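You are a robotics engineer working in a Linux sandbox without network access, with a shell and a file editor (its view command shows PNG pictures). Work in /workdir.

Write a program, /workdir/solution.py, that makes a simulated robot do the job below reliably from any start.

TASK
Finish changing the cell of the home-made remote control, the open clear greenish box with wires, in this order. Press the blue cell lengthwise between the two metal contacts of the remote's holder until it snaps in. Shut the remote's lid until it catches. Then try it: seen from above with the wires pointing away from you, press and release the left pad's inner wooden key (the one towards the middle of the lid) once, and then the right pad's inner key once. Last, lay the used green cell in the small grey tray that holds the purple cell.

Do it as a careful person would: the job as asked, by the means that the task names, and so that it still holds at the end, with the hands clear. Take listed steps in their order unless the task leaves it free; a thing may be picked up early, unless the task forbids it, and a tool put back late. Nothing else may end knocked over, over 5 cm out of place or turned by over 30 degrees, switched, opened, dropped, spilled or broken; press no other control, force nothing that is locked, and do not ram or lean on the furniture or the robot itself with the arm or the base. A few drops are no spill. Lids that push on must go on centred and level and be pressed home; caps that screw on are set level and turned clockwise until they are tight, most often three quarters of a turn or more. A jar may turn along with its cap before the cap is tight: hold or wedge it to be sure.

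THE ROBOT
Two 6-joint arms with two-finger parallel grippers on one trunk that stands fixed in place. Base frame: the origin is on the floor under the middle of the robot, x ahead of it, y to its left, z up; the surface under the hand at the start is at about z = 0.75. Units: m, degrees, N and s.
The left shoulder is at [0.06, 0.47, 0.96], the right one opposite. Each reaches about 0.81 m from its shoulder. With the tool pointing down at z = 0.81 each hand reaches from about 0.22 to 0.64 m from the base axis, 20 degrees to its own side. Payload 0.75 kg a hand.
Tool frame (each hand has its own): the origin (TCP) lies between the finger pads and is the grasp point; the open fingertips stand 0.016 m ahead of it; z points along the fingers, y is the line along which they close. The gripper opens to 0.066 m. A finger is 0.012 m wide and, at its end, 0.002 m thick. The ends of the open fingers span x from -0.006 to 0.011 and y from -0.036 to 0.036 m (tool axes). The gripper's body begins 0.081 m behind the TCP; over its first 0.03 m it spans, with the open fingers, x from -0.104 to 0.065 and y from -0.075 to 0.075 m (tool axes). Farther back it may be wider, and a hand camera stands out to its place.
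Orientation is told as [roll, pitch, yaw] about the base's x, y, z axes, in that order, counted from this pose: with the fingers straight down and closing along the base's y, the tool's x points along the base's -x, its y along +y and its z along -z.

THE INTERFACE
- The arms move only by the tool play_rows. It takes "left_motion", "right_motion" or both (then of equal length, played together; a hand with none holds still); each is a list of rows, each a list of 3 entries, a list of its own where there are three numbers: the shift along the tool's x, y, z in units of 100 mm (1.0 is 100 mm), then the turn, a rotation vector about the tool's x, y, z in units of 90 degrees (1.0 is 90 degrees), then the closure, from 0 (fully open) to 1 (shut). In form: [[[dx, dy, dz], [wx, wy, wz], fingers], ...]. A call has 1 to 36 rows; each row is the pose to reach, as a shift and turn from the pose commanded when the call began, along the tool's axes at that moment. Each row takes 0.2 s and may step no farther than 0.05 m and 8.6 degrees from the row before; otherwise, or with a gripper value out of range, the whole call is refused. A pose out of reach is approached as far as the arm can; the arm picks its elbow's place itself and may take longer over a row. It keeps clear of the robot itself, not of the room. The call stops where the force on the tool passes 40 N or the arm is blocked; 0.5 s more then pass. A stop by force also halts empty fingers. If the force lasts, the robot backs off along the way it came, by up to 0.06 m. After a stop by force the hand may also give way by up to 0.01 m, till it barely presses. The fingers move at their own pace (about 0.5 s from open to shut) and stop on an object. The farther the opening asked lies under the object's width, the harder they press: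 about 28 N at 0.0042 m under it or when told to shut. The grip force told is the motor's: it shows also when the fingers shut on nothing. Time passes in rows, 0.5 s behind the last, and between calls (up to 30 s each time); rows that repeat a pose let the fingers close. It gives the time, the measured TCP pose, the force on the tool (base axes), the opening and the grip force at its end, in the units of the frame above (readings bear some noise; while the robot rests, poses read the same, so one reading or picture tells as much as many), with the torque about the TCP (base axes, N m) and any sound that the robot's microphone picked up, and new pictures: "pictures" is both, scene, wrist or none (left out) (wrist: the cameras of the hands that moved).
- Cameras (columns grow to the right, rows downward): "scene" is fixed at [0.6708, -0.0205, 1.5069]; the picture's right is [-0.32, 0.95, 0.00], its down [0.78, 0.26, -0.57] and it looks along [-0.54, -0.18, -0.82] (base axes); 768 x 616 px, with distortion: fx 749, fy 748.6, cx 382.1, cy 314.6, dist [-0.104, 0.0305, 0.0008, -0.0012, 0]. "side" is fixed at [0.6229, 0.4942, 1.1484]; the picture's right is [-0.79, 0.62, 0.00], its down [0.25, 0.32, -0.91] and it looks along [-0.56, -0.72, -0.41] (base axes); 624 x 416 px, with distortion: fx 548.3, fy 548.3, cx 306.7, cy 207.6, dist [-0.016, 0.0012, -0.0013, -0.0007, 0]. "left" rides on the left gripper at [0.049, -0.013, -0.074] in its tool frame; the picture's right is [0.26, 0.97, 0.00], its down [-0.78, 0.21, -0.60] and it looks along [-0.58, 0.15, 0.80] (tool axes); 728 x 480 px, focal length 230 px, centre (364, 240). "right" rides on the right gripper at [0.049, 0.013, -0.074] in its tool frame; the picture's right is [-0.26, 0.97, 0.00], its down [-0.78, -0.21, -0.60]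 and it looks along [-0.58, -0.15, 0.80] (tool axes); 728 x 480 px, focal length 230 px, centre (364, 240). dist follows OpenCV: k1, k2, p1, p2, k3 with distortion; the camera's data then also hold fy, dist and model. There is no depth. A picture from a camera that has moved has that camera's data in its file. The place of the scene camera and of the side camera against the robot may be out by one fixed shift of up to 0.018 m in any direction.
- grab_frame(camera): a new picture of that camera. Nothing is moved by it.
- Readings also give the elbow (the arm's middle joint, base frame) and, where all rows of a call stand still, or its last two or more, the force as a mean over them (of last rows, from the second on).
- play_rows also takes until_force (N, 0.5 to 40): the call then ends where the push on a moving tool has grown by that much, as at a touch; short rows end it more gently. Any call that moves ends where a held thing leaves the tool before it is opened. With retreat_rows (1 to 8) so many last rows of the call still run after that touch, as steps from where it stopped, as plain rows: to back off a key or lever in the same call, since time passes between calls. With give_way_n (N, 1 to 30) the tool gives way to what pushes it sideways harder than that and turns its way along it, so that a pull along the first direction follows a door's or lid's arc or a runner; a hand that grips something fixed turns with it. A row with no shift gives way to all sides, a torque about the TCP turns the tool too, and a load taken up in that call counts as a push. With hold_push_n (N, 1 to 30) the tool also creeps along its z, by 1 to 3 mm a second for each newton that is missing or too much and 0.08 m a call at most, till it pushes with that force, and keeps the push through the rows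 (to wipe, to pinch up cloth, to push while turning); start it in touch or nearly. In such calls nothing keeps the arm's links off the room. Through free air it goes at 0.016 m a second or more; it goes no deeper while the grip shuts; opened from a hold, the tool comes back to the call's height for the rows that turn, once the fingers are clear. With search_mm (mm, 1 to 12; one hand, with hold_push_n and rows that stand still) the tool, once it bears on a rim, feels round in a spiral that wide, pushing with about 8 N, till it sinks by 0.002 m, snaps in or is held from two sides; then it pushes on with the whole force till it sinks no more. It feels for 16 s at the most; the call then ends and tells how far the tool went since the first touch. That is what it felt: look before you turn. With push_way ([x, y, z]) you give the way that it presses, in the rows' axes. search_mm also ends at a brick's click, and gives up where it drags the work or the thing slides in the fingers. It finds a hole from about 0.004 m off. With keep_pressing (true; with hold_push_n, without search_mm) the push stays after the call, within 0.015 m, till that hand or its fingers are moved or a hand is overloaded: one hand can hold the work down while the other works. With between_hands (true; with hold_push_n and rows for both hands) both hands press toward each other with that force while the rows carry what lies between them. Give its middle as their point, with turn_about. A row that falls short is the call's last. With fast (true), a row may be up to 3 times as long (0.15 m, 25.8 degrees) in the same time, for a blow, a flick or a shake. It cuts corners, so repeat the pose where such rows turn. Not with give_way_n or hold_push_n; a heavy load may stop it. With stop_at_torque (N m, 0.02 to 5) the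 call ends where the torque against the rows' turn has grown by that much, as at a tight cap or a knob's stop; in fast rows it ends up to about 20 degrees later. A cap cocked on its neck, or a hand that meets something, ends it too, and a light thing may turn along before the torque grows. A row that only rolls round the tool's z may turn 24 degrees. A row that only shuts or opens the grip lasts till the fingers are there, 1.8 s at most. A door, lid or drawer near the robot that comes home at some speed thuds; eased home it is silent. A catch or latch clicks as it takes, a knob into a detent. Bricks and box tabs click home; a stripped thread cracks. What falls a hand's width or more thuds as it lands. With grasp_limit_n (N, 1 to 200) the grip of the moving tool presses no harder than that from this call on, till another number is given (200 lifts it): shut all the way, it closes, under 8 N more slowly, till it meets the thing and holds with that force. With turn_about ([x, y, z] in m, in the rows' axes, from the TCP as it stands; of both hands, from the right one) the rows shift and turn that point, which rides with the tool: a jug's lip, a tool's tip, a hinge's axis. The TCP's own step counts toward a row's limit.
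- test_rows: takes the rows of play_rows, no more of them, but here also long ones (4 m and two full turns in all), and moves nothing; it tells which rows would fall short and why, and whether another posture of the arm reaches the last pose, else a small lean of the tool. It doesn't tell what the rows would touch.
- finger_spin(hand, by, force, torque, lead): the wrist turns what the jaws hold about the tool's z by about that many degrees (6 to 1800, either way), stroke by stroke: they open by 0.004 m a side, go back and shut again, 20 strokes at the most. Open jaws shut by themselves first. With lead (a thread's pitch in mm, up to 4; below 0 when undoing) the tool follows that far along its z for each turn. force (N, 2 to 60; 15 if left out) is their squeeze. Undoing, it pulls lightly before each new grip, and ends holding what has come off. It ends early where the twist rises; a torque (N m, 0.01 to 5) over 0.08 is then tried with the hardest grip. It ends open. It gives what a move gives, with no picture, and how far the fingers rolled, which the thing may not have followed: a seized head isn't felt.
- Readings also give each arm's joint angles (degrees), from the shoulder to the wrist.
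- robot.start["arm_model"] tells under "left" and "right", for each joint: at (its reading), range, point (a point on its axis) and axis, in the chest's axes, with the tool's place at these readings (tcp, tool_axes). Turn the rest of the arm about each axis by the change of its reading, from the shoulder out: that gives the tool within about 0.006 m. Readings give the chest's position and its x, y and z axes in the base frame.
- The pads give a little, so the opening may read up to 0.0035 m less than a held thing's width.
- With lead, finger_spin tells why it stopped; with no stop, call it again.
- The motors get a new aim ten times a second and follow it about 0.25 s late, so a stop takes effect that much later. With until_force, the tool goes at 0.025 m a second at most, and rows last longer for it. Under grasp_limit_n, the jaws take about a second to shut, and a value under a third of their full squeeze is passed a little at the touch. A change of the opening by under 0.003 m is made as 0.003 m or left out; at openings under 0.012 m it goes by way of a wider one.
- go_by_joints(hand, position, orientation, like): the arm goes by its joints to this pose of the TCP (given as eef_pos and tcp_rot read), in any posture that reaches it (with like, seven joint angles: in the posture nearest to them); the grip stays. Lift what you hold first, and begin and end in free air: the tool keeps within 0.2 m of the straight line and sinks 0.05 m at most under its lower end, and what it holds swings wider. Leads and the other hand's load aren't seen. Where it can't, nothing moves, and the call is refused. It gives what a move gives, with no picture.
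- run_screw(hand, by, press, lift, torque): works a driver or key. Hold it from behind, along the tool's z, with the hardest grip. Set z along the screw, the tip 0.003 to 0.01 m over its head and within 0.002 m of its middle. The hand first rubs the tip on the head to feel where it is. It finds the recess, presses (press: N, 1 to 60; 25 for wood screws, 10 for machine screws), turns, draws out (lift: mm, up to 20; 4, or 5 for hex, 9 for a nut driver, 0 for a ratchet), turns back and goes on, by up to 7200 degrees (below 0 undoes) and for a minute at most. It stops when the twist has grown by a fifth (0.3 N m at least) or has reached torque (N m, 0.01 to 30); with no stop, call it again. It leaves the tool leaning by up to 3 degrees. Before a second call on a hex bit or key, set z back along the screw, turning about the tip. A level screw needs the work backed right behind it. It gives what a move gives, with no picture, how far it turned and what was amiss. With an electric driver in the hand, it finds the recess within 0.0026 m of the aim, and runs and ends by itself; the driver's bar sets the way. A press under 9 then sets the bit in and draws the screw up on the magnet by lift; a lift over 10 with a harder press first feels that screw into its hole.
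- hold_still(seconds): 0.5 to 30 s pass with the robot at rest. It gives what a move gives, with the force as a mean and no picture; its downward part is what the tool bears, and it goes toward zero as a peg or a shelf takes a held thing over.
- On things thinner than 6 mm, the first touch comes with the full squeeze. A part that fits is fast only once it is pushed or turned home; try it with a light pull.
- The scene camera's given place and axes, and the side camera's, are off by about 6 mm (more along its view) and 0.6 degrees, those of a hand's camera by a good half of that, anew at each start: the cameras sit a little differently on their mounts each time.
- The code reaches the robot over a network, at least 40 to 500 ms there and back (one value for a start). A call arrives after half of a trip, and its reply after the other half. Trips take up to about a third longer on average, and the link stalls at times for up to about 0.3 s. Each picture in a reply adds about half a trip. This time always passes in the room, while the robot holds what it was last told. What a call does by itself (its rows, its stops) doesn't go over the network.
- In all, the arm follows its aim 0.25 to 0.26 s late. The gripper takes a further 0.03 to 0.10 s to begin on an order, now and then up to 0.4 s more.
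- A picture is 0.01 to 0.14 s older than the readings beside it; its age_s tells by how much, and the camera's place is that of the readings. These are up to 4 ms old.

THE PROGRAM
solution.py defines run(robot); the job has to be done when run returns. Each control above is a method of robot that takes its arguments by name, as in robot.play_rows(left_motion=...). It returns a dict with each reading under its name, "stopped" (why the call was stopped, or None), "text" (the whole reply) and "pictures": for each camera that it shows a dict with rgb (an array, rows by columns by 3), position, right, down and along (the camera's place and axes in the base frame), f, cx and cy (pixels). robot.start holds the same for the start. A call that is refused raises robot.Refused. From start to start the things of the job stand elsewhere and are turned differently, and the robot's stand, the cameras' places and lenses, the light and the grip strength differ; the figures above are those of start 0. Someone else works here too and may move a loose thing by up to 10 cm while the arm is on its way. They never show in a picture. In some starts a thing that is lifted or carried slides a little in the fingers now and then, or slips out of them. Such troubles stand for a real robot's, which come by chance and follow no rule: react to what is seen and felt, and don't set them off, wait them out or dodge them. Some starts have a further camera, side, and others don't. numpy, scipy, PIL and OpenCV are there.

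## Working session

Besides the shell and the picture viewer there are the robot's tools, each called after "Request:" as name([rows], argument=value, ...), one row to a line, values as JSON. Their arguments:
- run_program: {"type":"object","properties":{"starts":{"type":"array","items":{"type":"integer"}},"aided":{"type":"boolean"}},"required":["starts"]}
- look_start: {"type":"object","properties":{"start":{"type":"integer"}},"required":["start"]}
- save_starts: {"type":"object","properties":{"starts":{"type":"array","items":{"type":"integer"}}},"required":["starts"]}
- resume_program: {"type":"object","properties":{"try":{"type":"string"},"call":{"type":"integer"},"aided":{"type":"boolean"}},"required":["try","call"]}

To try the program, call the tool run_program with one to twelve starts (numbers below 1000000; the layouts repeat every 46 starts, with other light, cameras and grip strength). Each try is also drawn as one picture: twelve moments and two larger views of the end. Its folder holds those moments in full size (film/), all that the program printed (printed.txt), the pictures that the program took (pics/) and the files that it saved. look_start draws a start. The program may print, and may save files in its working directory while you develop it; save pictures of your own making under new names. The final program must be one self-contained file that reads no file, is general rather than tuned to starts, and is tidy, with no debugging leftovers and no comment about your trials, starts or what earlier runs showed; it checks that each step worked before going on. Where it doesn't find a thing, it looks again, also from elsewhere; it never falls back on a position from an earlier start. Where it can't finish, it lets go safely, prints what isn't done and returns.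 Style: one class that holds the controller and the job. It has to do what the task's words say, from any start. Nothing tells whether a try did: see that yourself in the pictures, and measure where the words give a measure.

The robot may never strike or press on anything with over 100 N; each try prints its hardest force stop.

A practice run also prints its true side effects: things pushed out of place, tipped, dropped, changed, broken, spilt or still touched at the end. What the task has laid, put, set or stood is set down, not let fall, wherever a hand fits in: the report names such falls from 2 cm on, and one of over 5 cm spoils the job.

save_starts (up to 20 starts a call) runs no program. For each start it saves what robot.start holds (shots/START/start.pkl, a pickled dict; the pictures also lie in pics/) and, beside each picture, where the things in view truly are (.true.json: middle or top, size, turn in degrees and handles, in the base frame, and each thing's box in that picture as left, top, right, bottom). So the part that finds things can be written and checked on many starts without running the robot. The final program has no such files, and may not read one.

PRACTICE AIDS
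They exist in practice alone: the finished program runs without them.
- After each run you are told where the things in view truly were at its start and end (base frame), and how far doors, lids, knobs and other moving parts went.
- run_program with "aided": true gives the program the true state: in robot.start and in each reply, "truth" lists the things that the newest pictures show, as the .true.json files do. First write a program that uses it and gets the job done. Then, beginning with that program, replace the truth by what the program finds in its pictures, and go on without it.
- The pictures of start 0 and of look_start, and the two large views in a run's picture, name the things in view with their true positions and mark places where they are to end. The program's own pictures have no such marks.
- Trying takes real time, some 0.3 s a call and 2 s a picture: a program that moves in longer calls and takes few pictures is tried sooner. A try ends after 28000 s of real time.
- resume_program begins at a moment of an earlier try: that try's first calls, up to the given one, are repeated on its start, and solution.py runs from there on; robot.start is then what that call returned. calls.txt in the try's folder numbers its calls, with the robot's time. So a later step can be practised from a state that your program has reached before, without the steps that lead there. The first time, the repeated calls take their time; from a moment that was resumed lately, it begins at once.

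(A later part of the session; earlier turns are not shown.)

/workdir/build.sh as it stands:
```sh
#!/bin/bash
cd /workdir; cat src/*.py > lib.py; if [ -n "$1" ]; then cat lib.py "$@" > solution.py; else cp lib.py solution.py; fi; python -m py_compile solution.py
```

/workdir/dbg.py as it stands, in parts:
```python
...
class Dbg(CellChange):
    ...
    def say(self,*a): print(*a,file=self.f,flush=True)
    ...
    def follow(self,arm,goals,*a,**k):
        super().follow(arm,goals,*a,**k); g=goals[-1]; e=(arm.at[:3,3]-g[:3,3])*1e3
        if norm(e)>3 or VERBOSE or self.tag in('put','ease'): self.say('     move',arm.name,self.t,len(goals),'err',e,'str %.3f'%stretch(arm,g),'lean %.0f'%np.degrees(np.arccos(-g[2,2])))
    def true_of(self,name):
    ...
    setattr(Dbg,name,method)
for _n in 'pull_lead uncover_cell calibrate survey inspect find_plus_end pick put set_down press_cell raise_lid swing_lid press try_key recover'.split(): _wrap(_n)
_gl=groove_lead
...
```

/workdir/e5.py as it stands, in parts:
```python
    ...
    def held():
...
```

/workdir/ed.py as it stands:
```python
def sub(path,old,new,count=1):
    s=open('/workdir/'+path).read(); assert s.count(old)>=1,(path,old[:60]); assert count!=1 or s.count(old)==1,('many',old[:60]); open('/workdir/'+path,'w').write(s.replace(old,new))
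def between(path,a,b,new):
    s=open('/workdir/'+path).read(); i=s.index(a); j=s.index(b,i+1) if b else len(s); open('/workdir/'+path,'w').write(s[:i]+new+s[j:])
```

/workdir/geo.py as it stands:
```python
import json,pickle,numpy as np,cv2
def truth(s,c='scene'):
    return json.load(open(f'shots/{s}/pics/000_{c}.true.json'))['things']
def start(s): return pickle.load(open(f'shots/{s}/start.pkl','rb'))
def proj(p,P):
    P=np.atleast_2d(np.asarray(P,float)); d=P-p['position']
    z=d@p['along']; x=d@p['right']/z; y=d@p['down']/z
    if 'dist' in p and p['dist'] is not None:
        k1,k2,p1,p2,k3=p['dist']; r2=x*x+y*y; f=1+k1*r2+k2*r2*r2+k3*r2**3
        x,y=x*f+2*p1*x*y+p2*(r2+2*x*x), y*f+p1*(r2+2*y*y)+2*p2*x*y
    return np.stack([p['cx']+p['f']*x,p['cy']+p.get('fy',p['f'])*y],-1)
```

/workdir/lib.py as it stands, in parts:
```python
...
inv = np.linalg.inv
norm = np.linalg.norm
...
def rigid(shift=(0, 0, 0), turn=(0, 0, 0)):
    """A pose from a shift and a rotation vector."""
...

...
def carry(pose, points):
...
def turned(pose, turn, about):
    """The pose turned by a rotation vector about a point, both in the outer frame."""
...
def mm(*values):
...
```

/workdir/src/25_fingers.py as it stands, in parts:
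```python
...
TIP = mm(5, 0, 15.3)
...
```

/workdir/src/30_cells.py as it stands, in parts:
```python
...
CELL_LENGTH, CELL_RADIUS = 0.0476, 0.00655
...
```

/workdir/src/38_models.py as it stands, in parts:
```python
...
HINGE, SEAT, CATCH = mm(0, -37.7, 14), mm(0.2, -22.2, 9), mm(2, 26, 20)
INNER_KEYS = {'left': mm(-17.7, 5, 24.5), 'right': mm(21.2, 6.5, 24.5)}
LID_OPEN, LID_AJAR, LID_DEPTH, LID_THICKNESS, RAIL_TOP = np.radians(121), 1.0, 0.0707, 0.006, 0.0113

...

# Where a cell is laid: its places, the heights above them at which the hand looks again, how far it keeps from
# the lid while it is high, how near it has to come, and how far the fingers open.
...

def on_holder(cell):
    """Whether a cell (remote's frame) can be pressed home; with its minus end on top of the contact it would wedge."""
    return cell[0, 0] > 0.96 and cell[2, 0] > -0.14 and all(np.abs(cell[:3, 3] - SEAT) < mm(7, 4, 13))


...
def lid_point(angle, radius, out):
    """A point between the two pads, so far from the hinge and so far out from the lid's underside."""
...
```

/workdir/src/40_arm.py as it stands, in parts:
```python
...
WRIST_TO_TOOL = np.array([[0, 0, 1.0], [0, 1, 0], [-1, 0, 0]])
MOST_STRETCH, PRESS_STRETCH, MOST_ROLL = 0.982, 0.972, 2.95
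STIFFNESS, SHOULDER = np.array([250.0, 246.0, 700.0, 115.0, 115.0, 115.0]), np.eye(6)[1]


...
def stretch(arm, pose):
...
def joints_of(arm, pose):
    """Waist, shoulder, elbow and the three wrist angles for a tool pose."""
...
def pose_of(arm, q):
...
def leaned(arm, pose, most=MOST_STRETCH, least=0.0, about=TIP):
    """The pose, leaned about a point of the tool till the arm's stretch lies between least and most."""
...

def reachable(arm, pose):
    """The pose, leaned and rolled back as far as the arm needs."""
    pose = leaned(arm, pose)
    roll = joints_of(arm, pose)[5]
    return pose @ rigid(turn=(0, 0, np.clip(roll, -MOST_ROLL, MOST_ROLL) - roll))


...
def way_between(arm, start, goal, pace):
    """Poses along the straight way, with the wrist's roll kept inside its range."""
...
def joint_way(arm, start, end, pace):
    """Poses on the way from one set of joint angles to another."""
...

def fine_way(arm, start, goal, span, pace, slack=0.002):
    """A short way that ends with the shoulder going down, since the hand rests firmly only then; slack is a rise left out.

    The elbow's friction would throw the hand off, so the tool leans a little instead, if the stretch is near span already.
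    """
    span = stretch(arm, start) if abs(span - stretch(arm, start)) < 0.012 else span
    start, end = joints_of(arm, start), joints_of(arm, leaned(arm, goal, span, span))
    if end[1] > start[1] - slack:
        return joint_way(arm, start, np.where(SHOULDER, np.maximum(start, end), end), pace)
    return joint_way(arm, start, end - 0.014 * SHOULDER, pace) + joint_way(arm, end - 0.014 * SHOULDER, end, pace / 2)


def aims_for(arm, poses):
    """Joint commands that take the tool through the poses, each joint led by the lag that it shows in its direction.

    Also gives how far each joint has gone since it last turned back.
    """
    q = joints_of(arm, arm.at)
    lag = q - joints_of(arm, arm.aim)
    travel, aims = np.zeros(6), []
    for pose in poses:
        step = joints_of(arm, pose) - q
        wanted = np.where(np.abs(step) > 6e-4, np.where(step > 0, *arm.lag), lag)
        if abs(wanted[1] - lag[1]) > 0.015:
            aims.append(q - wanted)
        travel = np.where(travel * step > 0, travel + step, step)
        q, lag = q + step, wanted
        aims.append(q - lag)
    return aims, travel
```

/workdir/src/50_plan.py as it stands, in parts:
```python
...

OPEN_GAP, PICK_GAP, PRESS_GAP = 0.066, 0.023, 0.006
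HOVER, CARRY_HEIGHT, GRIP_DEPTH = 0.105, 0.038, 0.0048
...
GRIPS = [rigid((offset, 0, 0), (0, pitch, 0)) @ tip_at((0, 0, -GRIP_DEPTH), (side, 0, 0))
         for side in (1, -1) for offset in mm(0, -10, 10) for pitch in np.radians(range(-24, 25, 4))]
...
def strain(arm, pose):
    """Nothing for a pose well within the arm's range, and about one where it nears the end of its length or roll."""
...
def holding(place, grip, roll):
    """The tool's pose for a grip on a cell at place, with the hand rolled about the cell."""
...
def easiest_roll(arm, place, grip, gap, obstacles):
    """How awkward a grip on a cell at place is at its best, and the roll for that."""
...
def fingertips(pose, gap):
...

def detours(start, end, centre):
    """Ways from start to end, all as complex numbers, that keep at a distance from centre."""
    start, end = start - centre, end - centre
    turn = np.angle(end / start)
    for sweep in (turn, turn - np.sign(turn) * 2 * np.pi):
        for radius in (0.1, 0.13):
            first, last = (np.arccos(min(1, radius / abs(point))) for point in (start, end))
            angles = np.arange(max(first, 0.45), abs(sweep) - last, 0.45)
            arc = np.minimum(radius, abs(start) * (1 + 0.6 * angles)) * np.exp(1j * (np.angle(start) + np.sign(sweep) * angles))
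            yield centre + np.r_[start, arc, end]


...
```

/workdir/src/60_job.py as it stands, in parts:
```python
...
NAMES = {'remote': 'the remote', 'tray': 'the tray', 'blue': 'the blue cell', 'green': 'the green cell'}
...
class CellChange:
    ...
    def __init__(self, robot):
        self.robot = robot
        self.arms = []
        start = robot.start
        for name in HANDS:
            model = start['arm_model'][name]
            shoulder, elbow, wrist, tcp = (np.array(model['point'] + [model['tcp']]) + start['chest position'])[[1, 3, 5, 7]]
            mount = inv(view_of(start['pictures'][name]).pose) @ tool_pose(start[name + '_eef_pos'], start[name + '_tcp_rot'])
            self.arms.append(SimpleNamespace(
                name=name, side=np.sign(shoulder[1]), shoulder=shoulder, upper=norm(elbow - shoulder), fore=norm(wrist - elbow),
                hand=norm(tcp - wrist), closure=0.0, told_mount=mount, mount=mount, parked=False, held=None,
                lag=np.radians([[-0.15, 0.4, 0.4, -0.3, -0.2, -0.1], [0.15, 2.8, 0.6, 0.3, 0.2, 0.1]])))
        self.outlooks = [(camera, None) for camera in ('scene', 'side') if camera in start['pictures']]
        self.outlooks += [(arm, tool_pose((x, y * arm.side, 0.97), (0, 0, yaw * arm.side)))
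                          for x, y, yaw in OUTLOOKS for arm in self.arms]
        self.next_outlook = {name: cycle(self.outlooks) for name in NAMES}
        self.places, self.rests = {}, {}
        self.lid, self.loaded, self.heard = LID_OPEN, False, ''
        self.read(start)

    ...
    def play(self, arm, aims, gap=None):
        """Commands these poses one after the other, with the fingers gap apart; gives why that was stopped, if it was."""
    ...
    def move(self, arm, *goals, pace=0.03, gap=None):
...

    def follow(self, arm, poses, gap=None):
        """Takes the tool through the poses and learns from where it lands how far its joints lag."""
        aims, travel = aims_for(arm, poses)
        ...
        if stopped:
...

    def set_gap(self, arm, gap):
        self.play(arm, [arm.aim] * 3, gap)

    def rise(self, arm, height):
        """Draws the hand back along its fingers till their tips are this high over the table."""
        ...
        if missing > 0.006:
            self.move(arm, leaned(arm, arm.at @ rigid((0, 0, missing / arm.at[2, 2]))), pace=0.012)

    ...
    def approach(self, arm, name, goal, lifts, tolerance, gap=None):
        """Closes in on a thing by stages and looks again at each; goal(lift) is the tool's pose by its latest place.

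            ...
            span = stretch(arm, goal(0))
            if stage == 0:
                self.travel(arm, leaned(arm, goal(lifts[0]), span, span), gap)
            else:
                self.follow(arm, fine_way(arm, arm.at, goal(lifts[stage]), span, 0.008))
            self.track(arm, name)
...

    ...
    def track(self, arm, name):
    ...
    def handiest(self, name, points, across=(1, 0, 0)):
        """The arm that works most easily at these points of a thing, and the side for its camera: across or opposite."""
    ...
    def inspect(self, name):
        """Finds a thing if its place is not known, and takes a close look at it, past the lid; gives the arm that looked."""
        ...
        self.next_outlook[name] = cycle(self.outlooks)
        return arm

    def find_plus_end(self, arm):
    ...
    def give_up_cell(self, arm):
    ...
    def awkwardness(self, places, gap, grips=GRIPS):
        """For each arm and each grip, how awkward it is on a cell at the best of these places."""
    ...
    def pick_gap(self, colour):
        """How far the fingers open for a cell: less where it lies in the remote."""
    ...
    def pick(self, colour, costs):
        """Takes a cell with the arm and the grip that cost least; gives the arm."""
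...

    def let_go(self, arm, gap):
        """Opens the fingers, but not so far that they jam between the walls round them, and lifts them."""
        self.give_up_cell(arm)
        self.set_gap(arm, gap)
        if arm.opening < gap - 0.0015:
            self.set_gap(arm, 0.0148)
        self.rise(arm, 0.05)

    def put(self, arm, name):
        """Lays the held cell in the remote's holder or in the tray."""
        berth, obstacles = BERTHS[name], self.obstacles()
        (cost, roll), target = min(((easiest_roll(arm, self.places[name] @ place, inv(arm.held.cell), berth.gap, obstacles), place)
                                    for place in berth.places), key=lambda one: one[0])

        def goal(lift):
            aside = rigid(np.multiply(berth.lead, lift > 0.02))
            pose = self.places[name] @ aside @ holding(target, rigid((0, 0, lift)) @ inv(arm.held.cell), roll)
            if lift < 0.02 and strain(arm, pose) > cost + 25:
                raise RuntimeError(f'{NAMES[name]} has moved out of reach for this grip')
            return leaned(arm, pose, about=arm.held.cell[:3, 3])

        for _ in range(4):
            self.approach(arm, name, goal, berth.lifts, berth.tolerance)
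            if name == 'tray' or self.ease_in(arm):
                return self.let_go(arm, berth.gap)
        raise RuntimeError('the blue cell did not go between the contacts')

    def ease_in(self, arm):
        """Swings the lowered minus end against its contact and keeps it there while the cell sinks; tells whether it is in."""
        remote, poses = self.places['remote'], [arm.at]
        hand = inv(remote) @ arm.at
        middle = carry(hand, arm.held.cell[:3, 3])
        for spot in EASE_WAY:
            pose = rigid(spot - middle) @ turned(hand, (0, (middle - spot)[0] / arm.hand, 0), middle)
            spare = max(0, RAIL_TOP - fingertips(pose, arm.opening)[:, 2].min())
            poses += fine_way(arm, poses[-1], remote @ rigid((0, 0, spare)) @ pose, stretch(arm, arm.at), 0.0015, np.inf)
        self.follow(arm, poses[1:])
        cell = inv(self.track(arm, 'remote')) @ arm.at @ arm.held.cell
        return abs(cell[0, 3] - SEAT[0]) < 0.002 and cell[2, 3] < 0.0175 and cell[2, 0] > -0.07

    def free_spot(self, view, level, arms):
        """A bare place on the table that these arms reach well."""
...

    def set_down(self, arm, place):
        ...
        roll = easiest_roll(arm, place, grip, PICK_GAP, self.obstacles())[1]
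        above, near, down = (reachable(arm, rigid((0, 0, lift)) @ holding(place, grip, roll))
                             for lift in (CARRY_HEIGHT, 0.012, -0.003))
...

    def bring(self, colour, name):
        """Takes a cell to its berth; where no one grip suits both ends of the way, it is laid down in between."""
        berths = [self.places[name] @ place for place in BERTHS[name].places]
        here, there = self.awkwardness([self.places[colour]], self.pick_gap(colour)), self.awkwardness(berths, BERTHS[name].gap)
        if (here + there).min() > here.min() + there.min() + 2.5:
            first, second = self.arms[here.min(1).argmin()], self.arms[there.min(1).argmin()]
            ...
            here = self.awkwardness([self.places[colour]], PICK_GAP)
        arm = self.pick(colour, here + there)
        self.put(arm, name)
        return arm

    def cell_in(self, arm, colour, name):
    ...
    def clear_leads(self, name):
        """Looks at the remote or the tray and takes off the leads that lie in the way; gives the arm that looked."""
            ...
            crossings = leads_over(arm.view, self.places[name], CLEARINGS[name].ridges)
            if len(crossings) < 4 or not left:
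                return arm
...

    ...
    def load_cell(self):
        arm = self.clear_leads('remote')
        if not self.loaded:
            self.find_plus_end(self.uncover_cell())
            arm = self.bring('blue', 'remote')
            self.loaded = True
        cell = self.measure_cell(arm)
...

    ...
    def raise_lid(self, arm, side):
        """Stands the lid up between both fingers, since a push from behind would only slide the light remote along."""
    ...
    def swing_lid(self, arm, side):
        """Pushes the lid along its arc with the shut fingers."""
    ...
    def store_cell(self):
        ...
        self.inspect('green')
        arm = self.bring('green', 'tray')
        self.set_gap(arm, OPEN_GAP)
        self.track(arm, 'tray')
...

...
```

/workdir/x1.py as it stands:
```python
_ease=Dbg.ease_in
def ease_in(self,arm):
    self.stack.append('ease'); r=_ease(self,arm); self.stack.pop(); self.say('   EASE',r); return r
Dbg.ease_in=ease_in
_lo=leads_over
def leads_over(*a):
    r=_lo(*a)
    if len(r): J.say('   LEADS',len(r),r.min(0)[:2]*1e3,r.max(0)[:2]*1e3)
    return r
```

```bash
cd /workdir; cp -r src old/src_ctx6
cat > /tmp/e1.py <<'E'
import sys; sys.path.insert(0,'/workdir')
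from ed import *
A='src/40_arm.py'; J='src/60_job.py'; M='src/38_models.py'
sub(A,"""MOST_STRETCH, PRESS_STRETCH, MOST_ROLL = 0.982, 0.972, 2.95
STIFFNESS, SHOULDER = np.array([250.0, 246.0, 700.0, 115.0, 115.0, 115.0]), np.eye(6)[1]
""","""MOST_STRETCH, PRESS_STRETCH, EASY_STRETCH, STRETCH_STEP, MOST_ROLL = 0.982, 0.972, 0.955, 0.0022, 2.95
STIFFNESS = np.array([250.0, 246.0, 700.0, 115.0, 115.0, 115.0])
SHOULDER, INWARD = np.eye(6)[1], np.array([0, -0.5, 1, 0, -0.5, 0])
""")
sub(A,'''def reachable(arm, pose):
    """The pose, leaned and rolled back as far as the arm needs."""
    pose = leaned(arm, pose)
''','''def reachable(arm, pose, most=EASY_STRETCH):
    """The pose, leaned and rolled back as far as the arm needs."""
    pose = leaned(arm, pose, most)
''')
between(A,'def fine_way(','def aims_for(','''def fine_way(arm, start, goal, span, pace, slack=0.002):
    """A short way that ends with the shoulder going down and the elbow opening, since the hand lands surely only then.

    For that the tool leans a little, if the stretch is near span already. A rise of the shoulder up to slack is left out.
    """
    onward = min(stretch(arm, start) + STRETCH_STEP, 0.992)
    span = onward if abs(span - onward) < 0.012 else span
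    start, end = joints_of(arm, start), joints_of(arm, leaned(arm, goal, span, span))
    if end[1] > start[1] - slack:
        return joint_way(arm, start, np.where(SHOULDER, np.maximum(start, end), end), pace)
    above = end - 0.014 * SHOULDER + 0.012 * INWARD
    return joint_way(arm, start, above, pace) + joint_way(arm, above, end, pace / 2)


def lag_of(arm):
    """How far the joints trail their command; what exceeds the elbow's friction is only noise in the command's reach."""
    lag = joints_of(arm, arm.at) - joints_of(arm, arm.aim)
    return lag + (np.clip(lag[2], *arm.lag[:, 2]) - lag[2]) * INWARD


''')
sub(A,"""    q = joints_of(arm, arm.at)
    lag = q - joints_of(arm, arm.aim)
""","""    q, lag = joints_of(arm, arm.at), lag_of(arm)
""")
sub(J,"[[-0.15, 0.4, 0.4, -0.3, -0.2, -0.1], [0.15, 2.8, 0.6, 0.3, 0.2, 0.1]]","[[-0.15, 0.4, 0.1, -0.3, -0.2, -0.1], [0.15, 2.8, 0.8, 0.3, 0.2, 0.1]]")
between(J,'    def follow(','    def set_gap(','''    def follow(self, arm, poses, gap=None, second_try=False):
        """Takes the tool through the poses and learns from where it lands how far its joints lag.

        Near full stretch the joints' friction alone can read as the limit force, so there a stopped move is taken up once more.
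        """
        aims, travel = aims_for(arm, poses)
        stopped = self.play(arm, [pose_of(arm, q) for q in aims + aims[-1:]], gap)
        if stopped and 'force' in stopped and stretch(arm, arm.at) > 0.9 and not second_try:
            reached = np.argmin([norm(joints_of(arm, pose) - joints_of(arm, arm.at)) for pose in poses])
            return self.follow(arm, way_between(arm, arm.at, poses[reached], 0.005) + poses[reached + 1:], gap, True)
        if stopped:
            raise RuntimeError(f'the {arm.name} arm was stopped ({stopped})')
        ways = (travel < 0).astype(int), np.arange(6)
        miss = joints_of(arm, arm.at) - joints_of(arm, arm.aim) - arm.lag[ways]
        arm.lag[ways] += 0.5 * np.clip(miss - miss[2] * INWARD, -0.01, 0.01) * (np.abs(travel) > 0.01)

''')
sub(J,"self.move(arm, leaned(arm, arm.at @ rigid((0, 0, missing / arm.at[2, 2]))), pace=0.012)",
"""goal = arm.at @ rigid((0, 0, missing / arm.at[2, 2]))
            self.move(arm, leaned(arm, goal, max(EASY_STRETCH, stretch(arm, arm.at) - 0.4 * missing)), pace=0.012)""")
sub(J,"""            if stage == 0:
                self.travel(arm, leaned(arm, goal(lifts[0]), span, span), gap)
""","""            if stage == 0:
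                span -= len(lifts) * STRETCH_STEP
                self.travel(arm, leaned(arm, goal(lifts[0]), span, span), gap)
""")
between(J,'    def let_go(','    def free_spot(','''    def let_go(self, arm, gap):
        """Opens the fingers, at first so little that they cannot jam between the walls round them, and lifts them."""
        self.give_up_cell(arm)
        self.set_gap(arm, LOOSE_GAP)
        self.move(arm, leaned(arm, arm.at @ rigid((0, 0, -0.005)), stretch(arm, arm.at)), pace=0.004)
        self.set_gap(arm, gap)
        self.rise(arm, 0.05)

    def lower(self, arm, name, places):
        """Brings the held cell to the easiest of these places in the remote's holder or in the tray."""
        berth, obstacles, grip = BERTHS[name], self.obstacles(), inv(arm.held.cell)
        choices = [easiest_roll(arm, self.places[name] @ place, grip, berth.gap, obstacles) for place in places]
        costs = [cost + on_rails(holding(place, grip, roll)) * (name == 'remote') for (cost, roll), place in zip(choices, places)]
        (cost, roll), target = choices[np.argmin(costs)], places[np.argmin(costs)]

        def goal(lift):
            aside = rigid(np.multiply(berth.lead, lift > 0.02))
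            pose = self.places[name] @ aside @ holding(target, rigid((0, 0, lift)) @ inv(arm.held.cell), roll)
            if lift < 0.02 and strain(arm, pose) > cost + 25:
                raise RuntimeError(f'{NAMES[name]} has moved out of reach for this grip')
            return leaned(arm, pose, about=arm.held.cell[:3, 3])

        self.approach(arm, name, goal, berth.lifts, berth.tolerance)

    def insert(self, arm):
        """Finds the minus contact with the dipped end of the held cell, and lays the cell between the contacts from there."""
        higher = 0.0
        for _ in range(5):
            self.lower(arm, 'remote', [rigid((0, 0, higher)) @ place for place in BERTHS['remote'].places])
            cell = self.held_in_remote(arm)
            slide = cell[0, 3] - (SEAT[0] - 0.0045)
            self.swing_cell(arm, slide, slide / arm.hand * CELL_LENGTH / 2, slide / arm.hand)
            cell = self.held_in_remote(arm)
            short = cell[0, 3] - SEAT[0]
            if -0.0026 < short < 0.0014:
                self.swing_cell(arm, 0.002, cell[2, 3] - LAID_HEIGHT, max(0.002 / arm.hand, cell[2, 0] - 0.06))
                if abs(self.held_in_remote(arm)[0, 3] - SEAT[0]) < 0.0026:
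                    return self.let_go(arm, BERTHS['remote'].gap)
            else:
                higher += 0.0012 * np.sign(short)
        raise RuntimeError('the blue cell did not go between the contacts')

    def held_in_remote(self, arm):
        return inv(self.track(arm, 'remote')) @ arm.at @ arm.held.cell

    def swing_cell(self, arm, slide, drop, turn):
        """Moves the held cell towards the minus contact and down, and turns it towards level, with the fingers off the rails."""
        remote = self.places['remote']
        hand = inv(remote) @ arm.at
        goal = rigid((-slide, 0, -drop)) @ turned(hand, (0, turn, 0), carry(hand, arm.held.cell[:3, 3]))
        spare = max(0, RAIL_TOP - fingertips(goal, arm.opening)[:, 2].min())
        goal = remote @ rigid((0, 0, min(spare, drop))) @ goal
        self.follow(arm, fine_way(arm, arm.at, goal, stretch(arm, arm.at), 0.0015, np.inf))

''')
sub(J,"""        self.put(arm, name)
        return arm
""","""        return arm
""")
sub(J,"""        arm = self.pick(colour, here + there)
        return arm
""","""        return self.pick(colour, here + there)
""")
sub(J,'''    def bring(self, colour, name):
        """Takes a cell to its berth; where no one grip suits both ends of the way, it is laid down in between."""
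        berths = [self.places[name] @ place for place in BERTHS[name].places]
        here, there = self.awkwardness([self.places[colour]], self.pick_gap(colour)), self.awkwardness(berths, BERTHS[name].gap)
''','''    def fetch(self, colour, name):
        """Takes up a cell with a grip that suits its berth too; where none does, it is laid down in between. Gives the arm."""
        berths = [self.places[name] @ place for place in BERTHS[name].places[:2]]
        here = self.awkwardness([self.places[colour]], self.pick_gap(colour))
        there = self.awkwardness(berths, BERTHS[name].gap) + [BERTHS[name].shy * (carry(grip, TIP)[0] < -0.005) for grip in GRIPS]
''')
sub(J,"""            arm = self.bring('blue', 'remote')
""","""            arm = self.fetch('blue', 'remote')
            self.insert(arm)
""")
sub(J,"""        arm = self.bring('green', 'tray')
""","""        arm = self.fetch('green', 'tray')
        self.lower(arm, 'tray', BERTHS['tray'].places)
        self.let_go(arm, BERTHS['tray'].gap)
""")
sub(J,"above, near, down = (reachable(arm, rigid((0, 0, lift)) @ holding(place, grip, roll))","above, near, down = (reachable(arm, rigid((0, 0, lift)) @ holding(place, grip, roll), MOST_STRETCH)")
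sub(J,"len(crossings) < 4","len(crossings) < 2")
sub(J,"""        self.clear_leads('remote')
        arm, side = self.handiest('remote', [lid_point(LID_OPEN, 0.06, 0.01), CATCH])
        self.raise_lid(arm, side)
        self.swing_lid(arm, side)
""","""        if self.lid == LID_OPEN:
            self.clear_leads('remote')
        else:
            self.inspect('remote')
        arm, side = self.handiest('remote', [lid_point(LID_OPEN, 0.06, 0.01), CATCH])
        if self.lid == LID_OPEN:
            self.raise_lid(arm, side)
        if self.lid > 0.1:
            self.swing_lid(arm, side)
""")
sub('src/50_plan.py',"OPEN_GAP, PICK_GAP, PRESS_GAP = 0.066, 0.023, 0.006","OPEN_GAP, PICK_GAP, LOOSE_GAP, PRESS_GAP = 0.066, 0.023, 0.0159, 0.006")
sub('src/50_plan.py','''def detours(''','''def on_rails(pose):
    """A cost for fingers (remote's frame) that come so low that they may drag the remote by the holder's rails."""
    return max(0, RAIL_TOP + 0.0013 - fingertips(pose, 0.0126)[:, 2].min()) / 0.0002


def detours(''')
between(M,'# Where a cell is laid','def on_holder','''# Where a cell is brought: its places, the heights above them at which the hand looks again, how far it keeps from the
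# lid while it is high, how near it has to come, how far the fingers open, and the cost of a grip near the minus end.
BERTHS = {
    'remote': SimpleNamespace(
        places=[rigid(SEAT + mm(-19.3, 0, 6.6), (0, -dip, 0)) @ rigid((CELL_LENGTH / 2, 0, 0)) for dip in (0.125, 0.15, 0.175, 0.2)],
        lifts=mm(23, 13, 5, 0), lead=mm(0, 20, 0), tolerance=mm(2, 1.6, 1.4), gap=0.019, shy=6),
    'tray': SimpleNamespace(
        places=[rigid(mm(0, -0.5, 12), (0, 0, yaw)) for yaw in (0, np.pi)],
        lifts=mm(28, 14, 0), lead=0, tolerance=mm(5, 2.5, 3), gap=0.019, shy=0)}


''')
sub(M,"LID_OPEN, LID_AJAR, LID_DEPTH, LID_THICKNESS, RAIL_TOP = np.radians(121), 1.0, 0.0707, 0.006, 0.0113",
"LID_OPEN, LID_AJAR, LID_DEPTH, LID_THICKNESS = np.radians(121), 1.0, 0.0707, 0.006\nRAIL_TOP, LAID_HEIGHT = 0.0113, 0.0145")
E
python /tmp/e1.py; cat src/30_cells.py; sed -n 1,60p src/25_fingers.py | head -30
```

```text
# ---------------------------------------------------------------- cells (a cell's x axis runs along it, to its plus end)

CELL_LENGTH, CELL_RADIUS = 0.0476, 0.00655
HALO = 0.3  # pixels by which blur widens a cell
TINTS = {'blue': (-1, 0, 1), 'green': (-0.5, 1, -0.5)}
HUES = {'blue': (198, 232), 'green': (110, 165), 'purple': (238, 290)}


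def tint(view, colour):
    """How strongly each pixel shows a cell's colour."""
    return view.rgb @ np.array(TINTS[colour], np.float32) / (view.rgb.sum(2) + 120)


def without_cell(view, colour):
    """The picture with the broad patches of a cell's colour masked out."""
    patches = (blur(tint(view, colour), 1.0) > 0.12).astype(np.uint8)
    for operation, size in ((cv2.MORPH_OPEN, 7), (cv2.MORPH_CLOSE, 9), (cv2.MORPH_DILATE, 7)):
        patches = cv2.morphologyEx(patches, operation, np.ones((size, size)))
    return SimpleNamespace(**{**vars(view), 'free': view.free * (1 - patches)})


def has_colour(view, place, colour):
    """Whether the more vivid half of a cell at place has the hue of this colour."""
    points = mm(*[(x, y, 0) for x in range(-20, 21, 2) for y in range(-4, 5, 2)])
    pixels = project(view, carry(inv(view.pose) @ place, points))
    pixels = pixels[sample(view.free, pixels) > 0.99]
    if len(pixels) < 10:
        return False
    rgb = np.stack([sample(view.rgb[..., k], pixels) for k in range(3)], -1)
    chroma = np.ptp(rgb, axis=1) / (rgb.sum(1) + 120)
    vivid = chroma >= np.median(chroma)
    return chroma[vivid].mean() > 0.07 and HUES[colour][0] < 360 * rgb_to_hsv(*rgb[vivid].mean(0))[0] < HUES[colour][1]


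def cell_outline(view, place):
    """Pixels and inward normals of the outline of a cell at place (camera frame)."""
    middle, axis = place[:3, 3], place[:3, 0]
    toward = (middle @ axis) * axis - middle
    limb = np.arccos(min(CELL_RADIUS / norm(toward), 0.99))
    toward = unit(toward)
    across = np.cross(axis, toward)
    runs = [(np.linspace(-0.46, 0.46, 14), np.full(14, side * limb)) for side in (1, -1)]
    for end in (0.5, -0.5):
        faces_us = end * (middle @ axis + end * CELL_LENGTH) < 0
        arc = np.linspace(-0.7, 0.7, 9)
        runs.append((np.full(9, end), np.pi + arc * (np.pi - limb) if faces_us else arc * limb))
    pixels, normals = [], []
    for shares, angles in runs:
        points = middle + np.outer(shares * CELL_LENGTH, axis)
        points += CELL_RADIUS * (np.outer(np.cos(angles), toward) + np.outer(np.sin(angles), across))
        pixels.append(project(view, points))
        normals.append(unit(np.gradient(pixels[-1], axis=0))[:, ::-1] * [-1, 1])
    pixels, normals = np.concatenate(pixels), np.concatenate(normals)
    return pixels, normals * np.sign(((pixels.mean(0) - pixels) * normals).sum(1))[:, None]


def fit_cell(views, colour, guess, spread, reaches=(8, 5, 3, 2, 2)):
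    """Refines a cell's pose; spread tells how far it may shift along its three axes and turn about y and z."""
    def pose(values):
        return guess @ rigid(values[:3], (0, *values[3:5]))

    def outline(values):
        lines = [cell_outline(view, inv(view.pose) @ pose(values)) for view in views]
        return [(pixels - (HALO + values[5]) * inward, inward) for pixels, inward in lines]

    def without_print(view):
        size = 1 + 2 * round(0.002 * view.focal[0] / norm(guess[:3, 3] - view.pose[:3, 3]))
        return cv2.morphologyEx(blur(view.rgb @ np.float32(TINTS[colour]), 0.7), cv2.MORPH_CLOSE, np.ones((size, size)))

    pictures = [(without_print(view), view.free) for view in views]
    values, share, visible = fit_edges(outline, pictures, np.array([*spread, HALO]), 3.5, reaches)
    return pose(values), share, visible


def level_cell(middle, axis, up=(0, 0, 1)):
    """A cell's pose with its x axis along axis and its z axis as near to up as that allows."""
    return frame(middle, np.cross(axis, np.cross(up, axis)), axis)


def groove_lead(view, cell):
    """By how much the blue cell glints more near its +x end than near the other; only the plus end has a groove that does."""
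    place = inv(view.pose) @ cell
    middle, axis = place[:3, 3], place[:3, 0]
    toward = unit((middle @ axis) * axis - middle)
    along, angles = np.arange(-27, 27.1, 0.25) / 1000, np.linspace(-0.9, 0.9, 19)[:, None, None]
    ring = np.cos(angles) * toward + np.sin(angles) * np.cross(axis, toward)
    pixels = project(view, middle + along[:, None] * axis + CELL_RADIUS * ring)
    light = sample(np.log(view.rgb[..., :2].sum(2) + 60), pixels)
    sleeve = sample(tint(view, 'blue') * view.free, pixels) > 0.15
    ridge = np.maximum(0, light[:, 6:-6] - np.maximum(light[:, :-12], light[:, 12:])) * sleeve[:, :-12] * sleeve[:, 12:]
    glint = np.sqrt((ridge ** 2).mean(0))
    return glint[-34:].max() - glint[:34].max()


def cells_in(view, colour):
    """Poses of the cells of this colour in the picture, the clearest first."""
    patches = cv2.morphologyEx((blur(tint(view, colour), 1.0) > 0.07) * view.free, cv2.MORPH_CLOSE, np.ones((5, 5)))
    count, labels, stats, _ = cv2.connectedComponentsWithStats(patches.astype(np.uint8))
    found = []
    for label in np.nonzero(stats[1:count, cv2.CC_STAT_AREA] > 40)[0] + 1:
        points = on_level(view, np.argwhere(labels == label)[:, ::-1], TABLE + 0.007)
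        middle = points.mean(0)
        _, widths, axes = np.linalg.svd((points - middle) / np.sqrt(len(points) / 12), full_matrices=False)
        if not (0.02 < widths[0] < 0.09 and all(low < at < high for at, (low, high) in zip(middle, WORK_AREA))):
            continue
        reach = max(4, round(0.006 * view.focal[0] / norm(middle - view.pose[:3, 3])))
        pose, share, visible = fit_cell([view], colour, level_cell(middle, axes[0]), (0.008, 0.008, 0.008, 0.08, 0.2),
                                        (reach, reach, 3, 2, 2))
        if share > 0.6 and visible > 0.4 and has_colour(view, pose, colour):
            found.append((share * np.sqrt(visible), pose))
    return [pose for _, pose in sorted(found, key=lambda one: -one[0])]


# ---------------------------------------------------------------- fingers (tool frame in mm, y counted from the opening)

TIP = mm(5, 0, 15.3)
FINGER_HULLS = (
    [(0, 0, 15.3), (10, 0, 15.3), (10, 2, 15.3), (0, 2, 15.3), (-25, 6, -53), (22, 5, -30), (19, 20, -26), (-14, 20, -26)],
    [(x, y, z) for y in (5, 25.5) for x, z in ((22, -33), (28, -42), (31, -50), (30, -58), (26, -72), (-25, -55), (-25, -72))])
FINGER_EDGES = (((0, 0, 15.3), (-24.7, 6.8, -52.5), 1, np.linspace(0.04, 0.85, 16)),
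                ((10, 0.85, 15.3), (17.5, 17.7, -22.5), -1, np.linspace(0.03, 0.42, 10)),
                ((10, 0.2, 15.3), (0, 0, 15.3), 1, np.linspace(0.25, 0.75, 4)))


def finger_points(points, opening, side):
    return (np.array(points) / 1000 + [0, opening / 2, 0]) * [1, side, 1]


def mask_out(view, pixels):
    outline = cv2.convexHull(np.rint(pixels).astype(np.int32))
    cv2.fillConvexPoly(view.free, outline, 0)
    cv2.polylines(view.free, [outline], True, 0, 5)


def mask_fingers(view, mount, opening):
    for side in (1, -1):
        for hull in FINGER_HULLS:
            mask_out(view, project(view, carry(mount, finger_points(hull, opening, side))))


def fit_mount(views, openings, mount):
    """The tool's pose in its camera's frame, from the outlines of the dark fingers on a bright ground."""
    near = np.sign(inv(mount)[1, 3])
```

```bash
cd /workdir; python - <<'E'
from ed import *
sub('dbg.py',"pick put set_down","pick lower insert let_go set_down")
sub('dbg.py',"self.tag in('put','ease')","self.tag in('insert',)")
open('x1.py','w').write('''_hir=Dbg.held_in_remote
def held_in_remote(self,arm):
    c=_hir(self,arm); self.say('   HELD',c[:3,3]*1e3,'%.1f'%(c[2,0]*57.3),'tips %.1f'%(1e3*fingertips(inv(self.places['remote'])@arm.at,arm.opening)[:,2].min())); return c
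Dbg.held_in_remote=held_in_remote
_lo=leads_over
def leads_over(*a):
    r=_lo(*a)
    if len(r): J.say('   LEADS',len(r),r.min(0)[:2]*1e3,r.max(0)[:2]*1e3)
    return r
''')
E
./build.sh dbg.py x1.py && grep -h LEADS runs/01[3-7]*/log.txt | tr -s ' ' | tr '\n' ';' | cut -c1-1200; python s4.py 2>&1 | tail -3
```

```text
 LEADS 7 [35.7 -4.3] [47.3 32. ]; LEADS 4 [33.7 32. ] [35.2 32. ]; LEADS 6 [33.2 32. ] [35.7 32. ]; LEADS 5 [33.2 32. ] [35.2 32. ]; LEADS 39 [-48.7 -7.8] [-43.5 32. ]; LEADS 41 [-48.7 -7.8] [-43.5 32. ]; LEADS 30 [-48.7 -7.8] [-43.5 32. ]; LEADS 36 [-48.7 -7.8] [-43.5 32. ]; LEADS 32 [-48.7 -7.8] [-43.5 32. ]; LEADS 43 [-48.7 -8.8] [-43.5 32. ]; LEADS 8 [ 15.9 -11.3] [26. 11.3]; LEADS 1 [-24.5 -11.3] [-24.5 -11.3]; LEADS 3 [-25. -11.3] [-24. -11.3]; LEADS 50 [-48.7 -34. ] [-48.7 30. ]; LEADS 5 [-23. 11.3] [-20.9 11.3]; LEADS 44 [-48.7 -8.3] [-43.5 32. ]; LEADS 3 [-34.9 32. ] [-33.8 32. ]; LEADS 1 [-29.3 32. ] [-29.3 32. ];
29 blue in R [ -49. -295.] here 0.0 there 1.5 both 6.5 green 0.0
30 blue in R [-108.   45.] here 0.0 there 0.6 both 0.6 green 0.0 | 33 blue in R [260.  68.] here 0.0 there 1.0 both 11.4 green 0.0
34 blue in R [ -44. -189.] here 0.0 there 0.7 both 0.8 green 0.0 | 36 blue in R [ 51. -62.] here 1.6 there 0.6 both 2.8 green 0.0 | 38 no blue
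```

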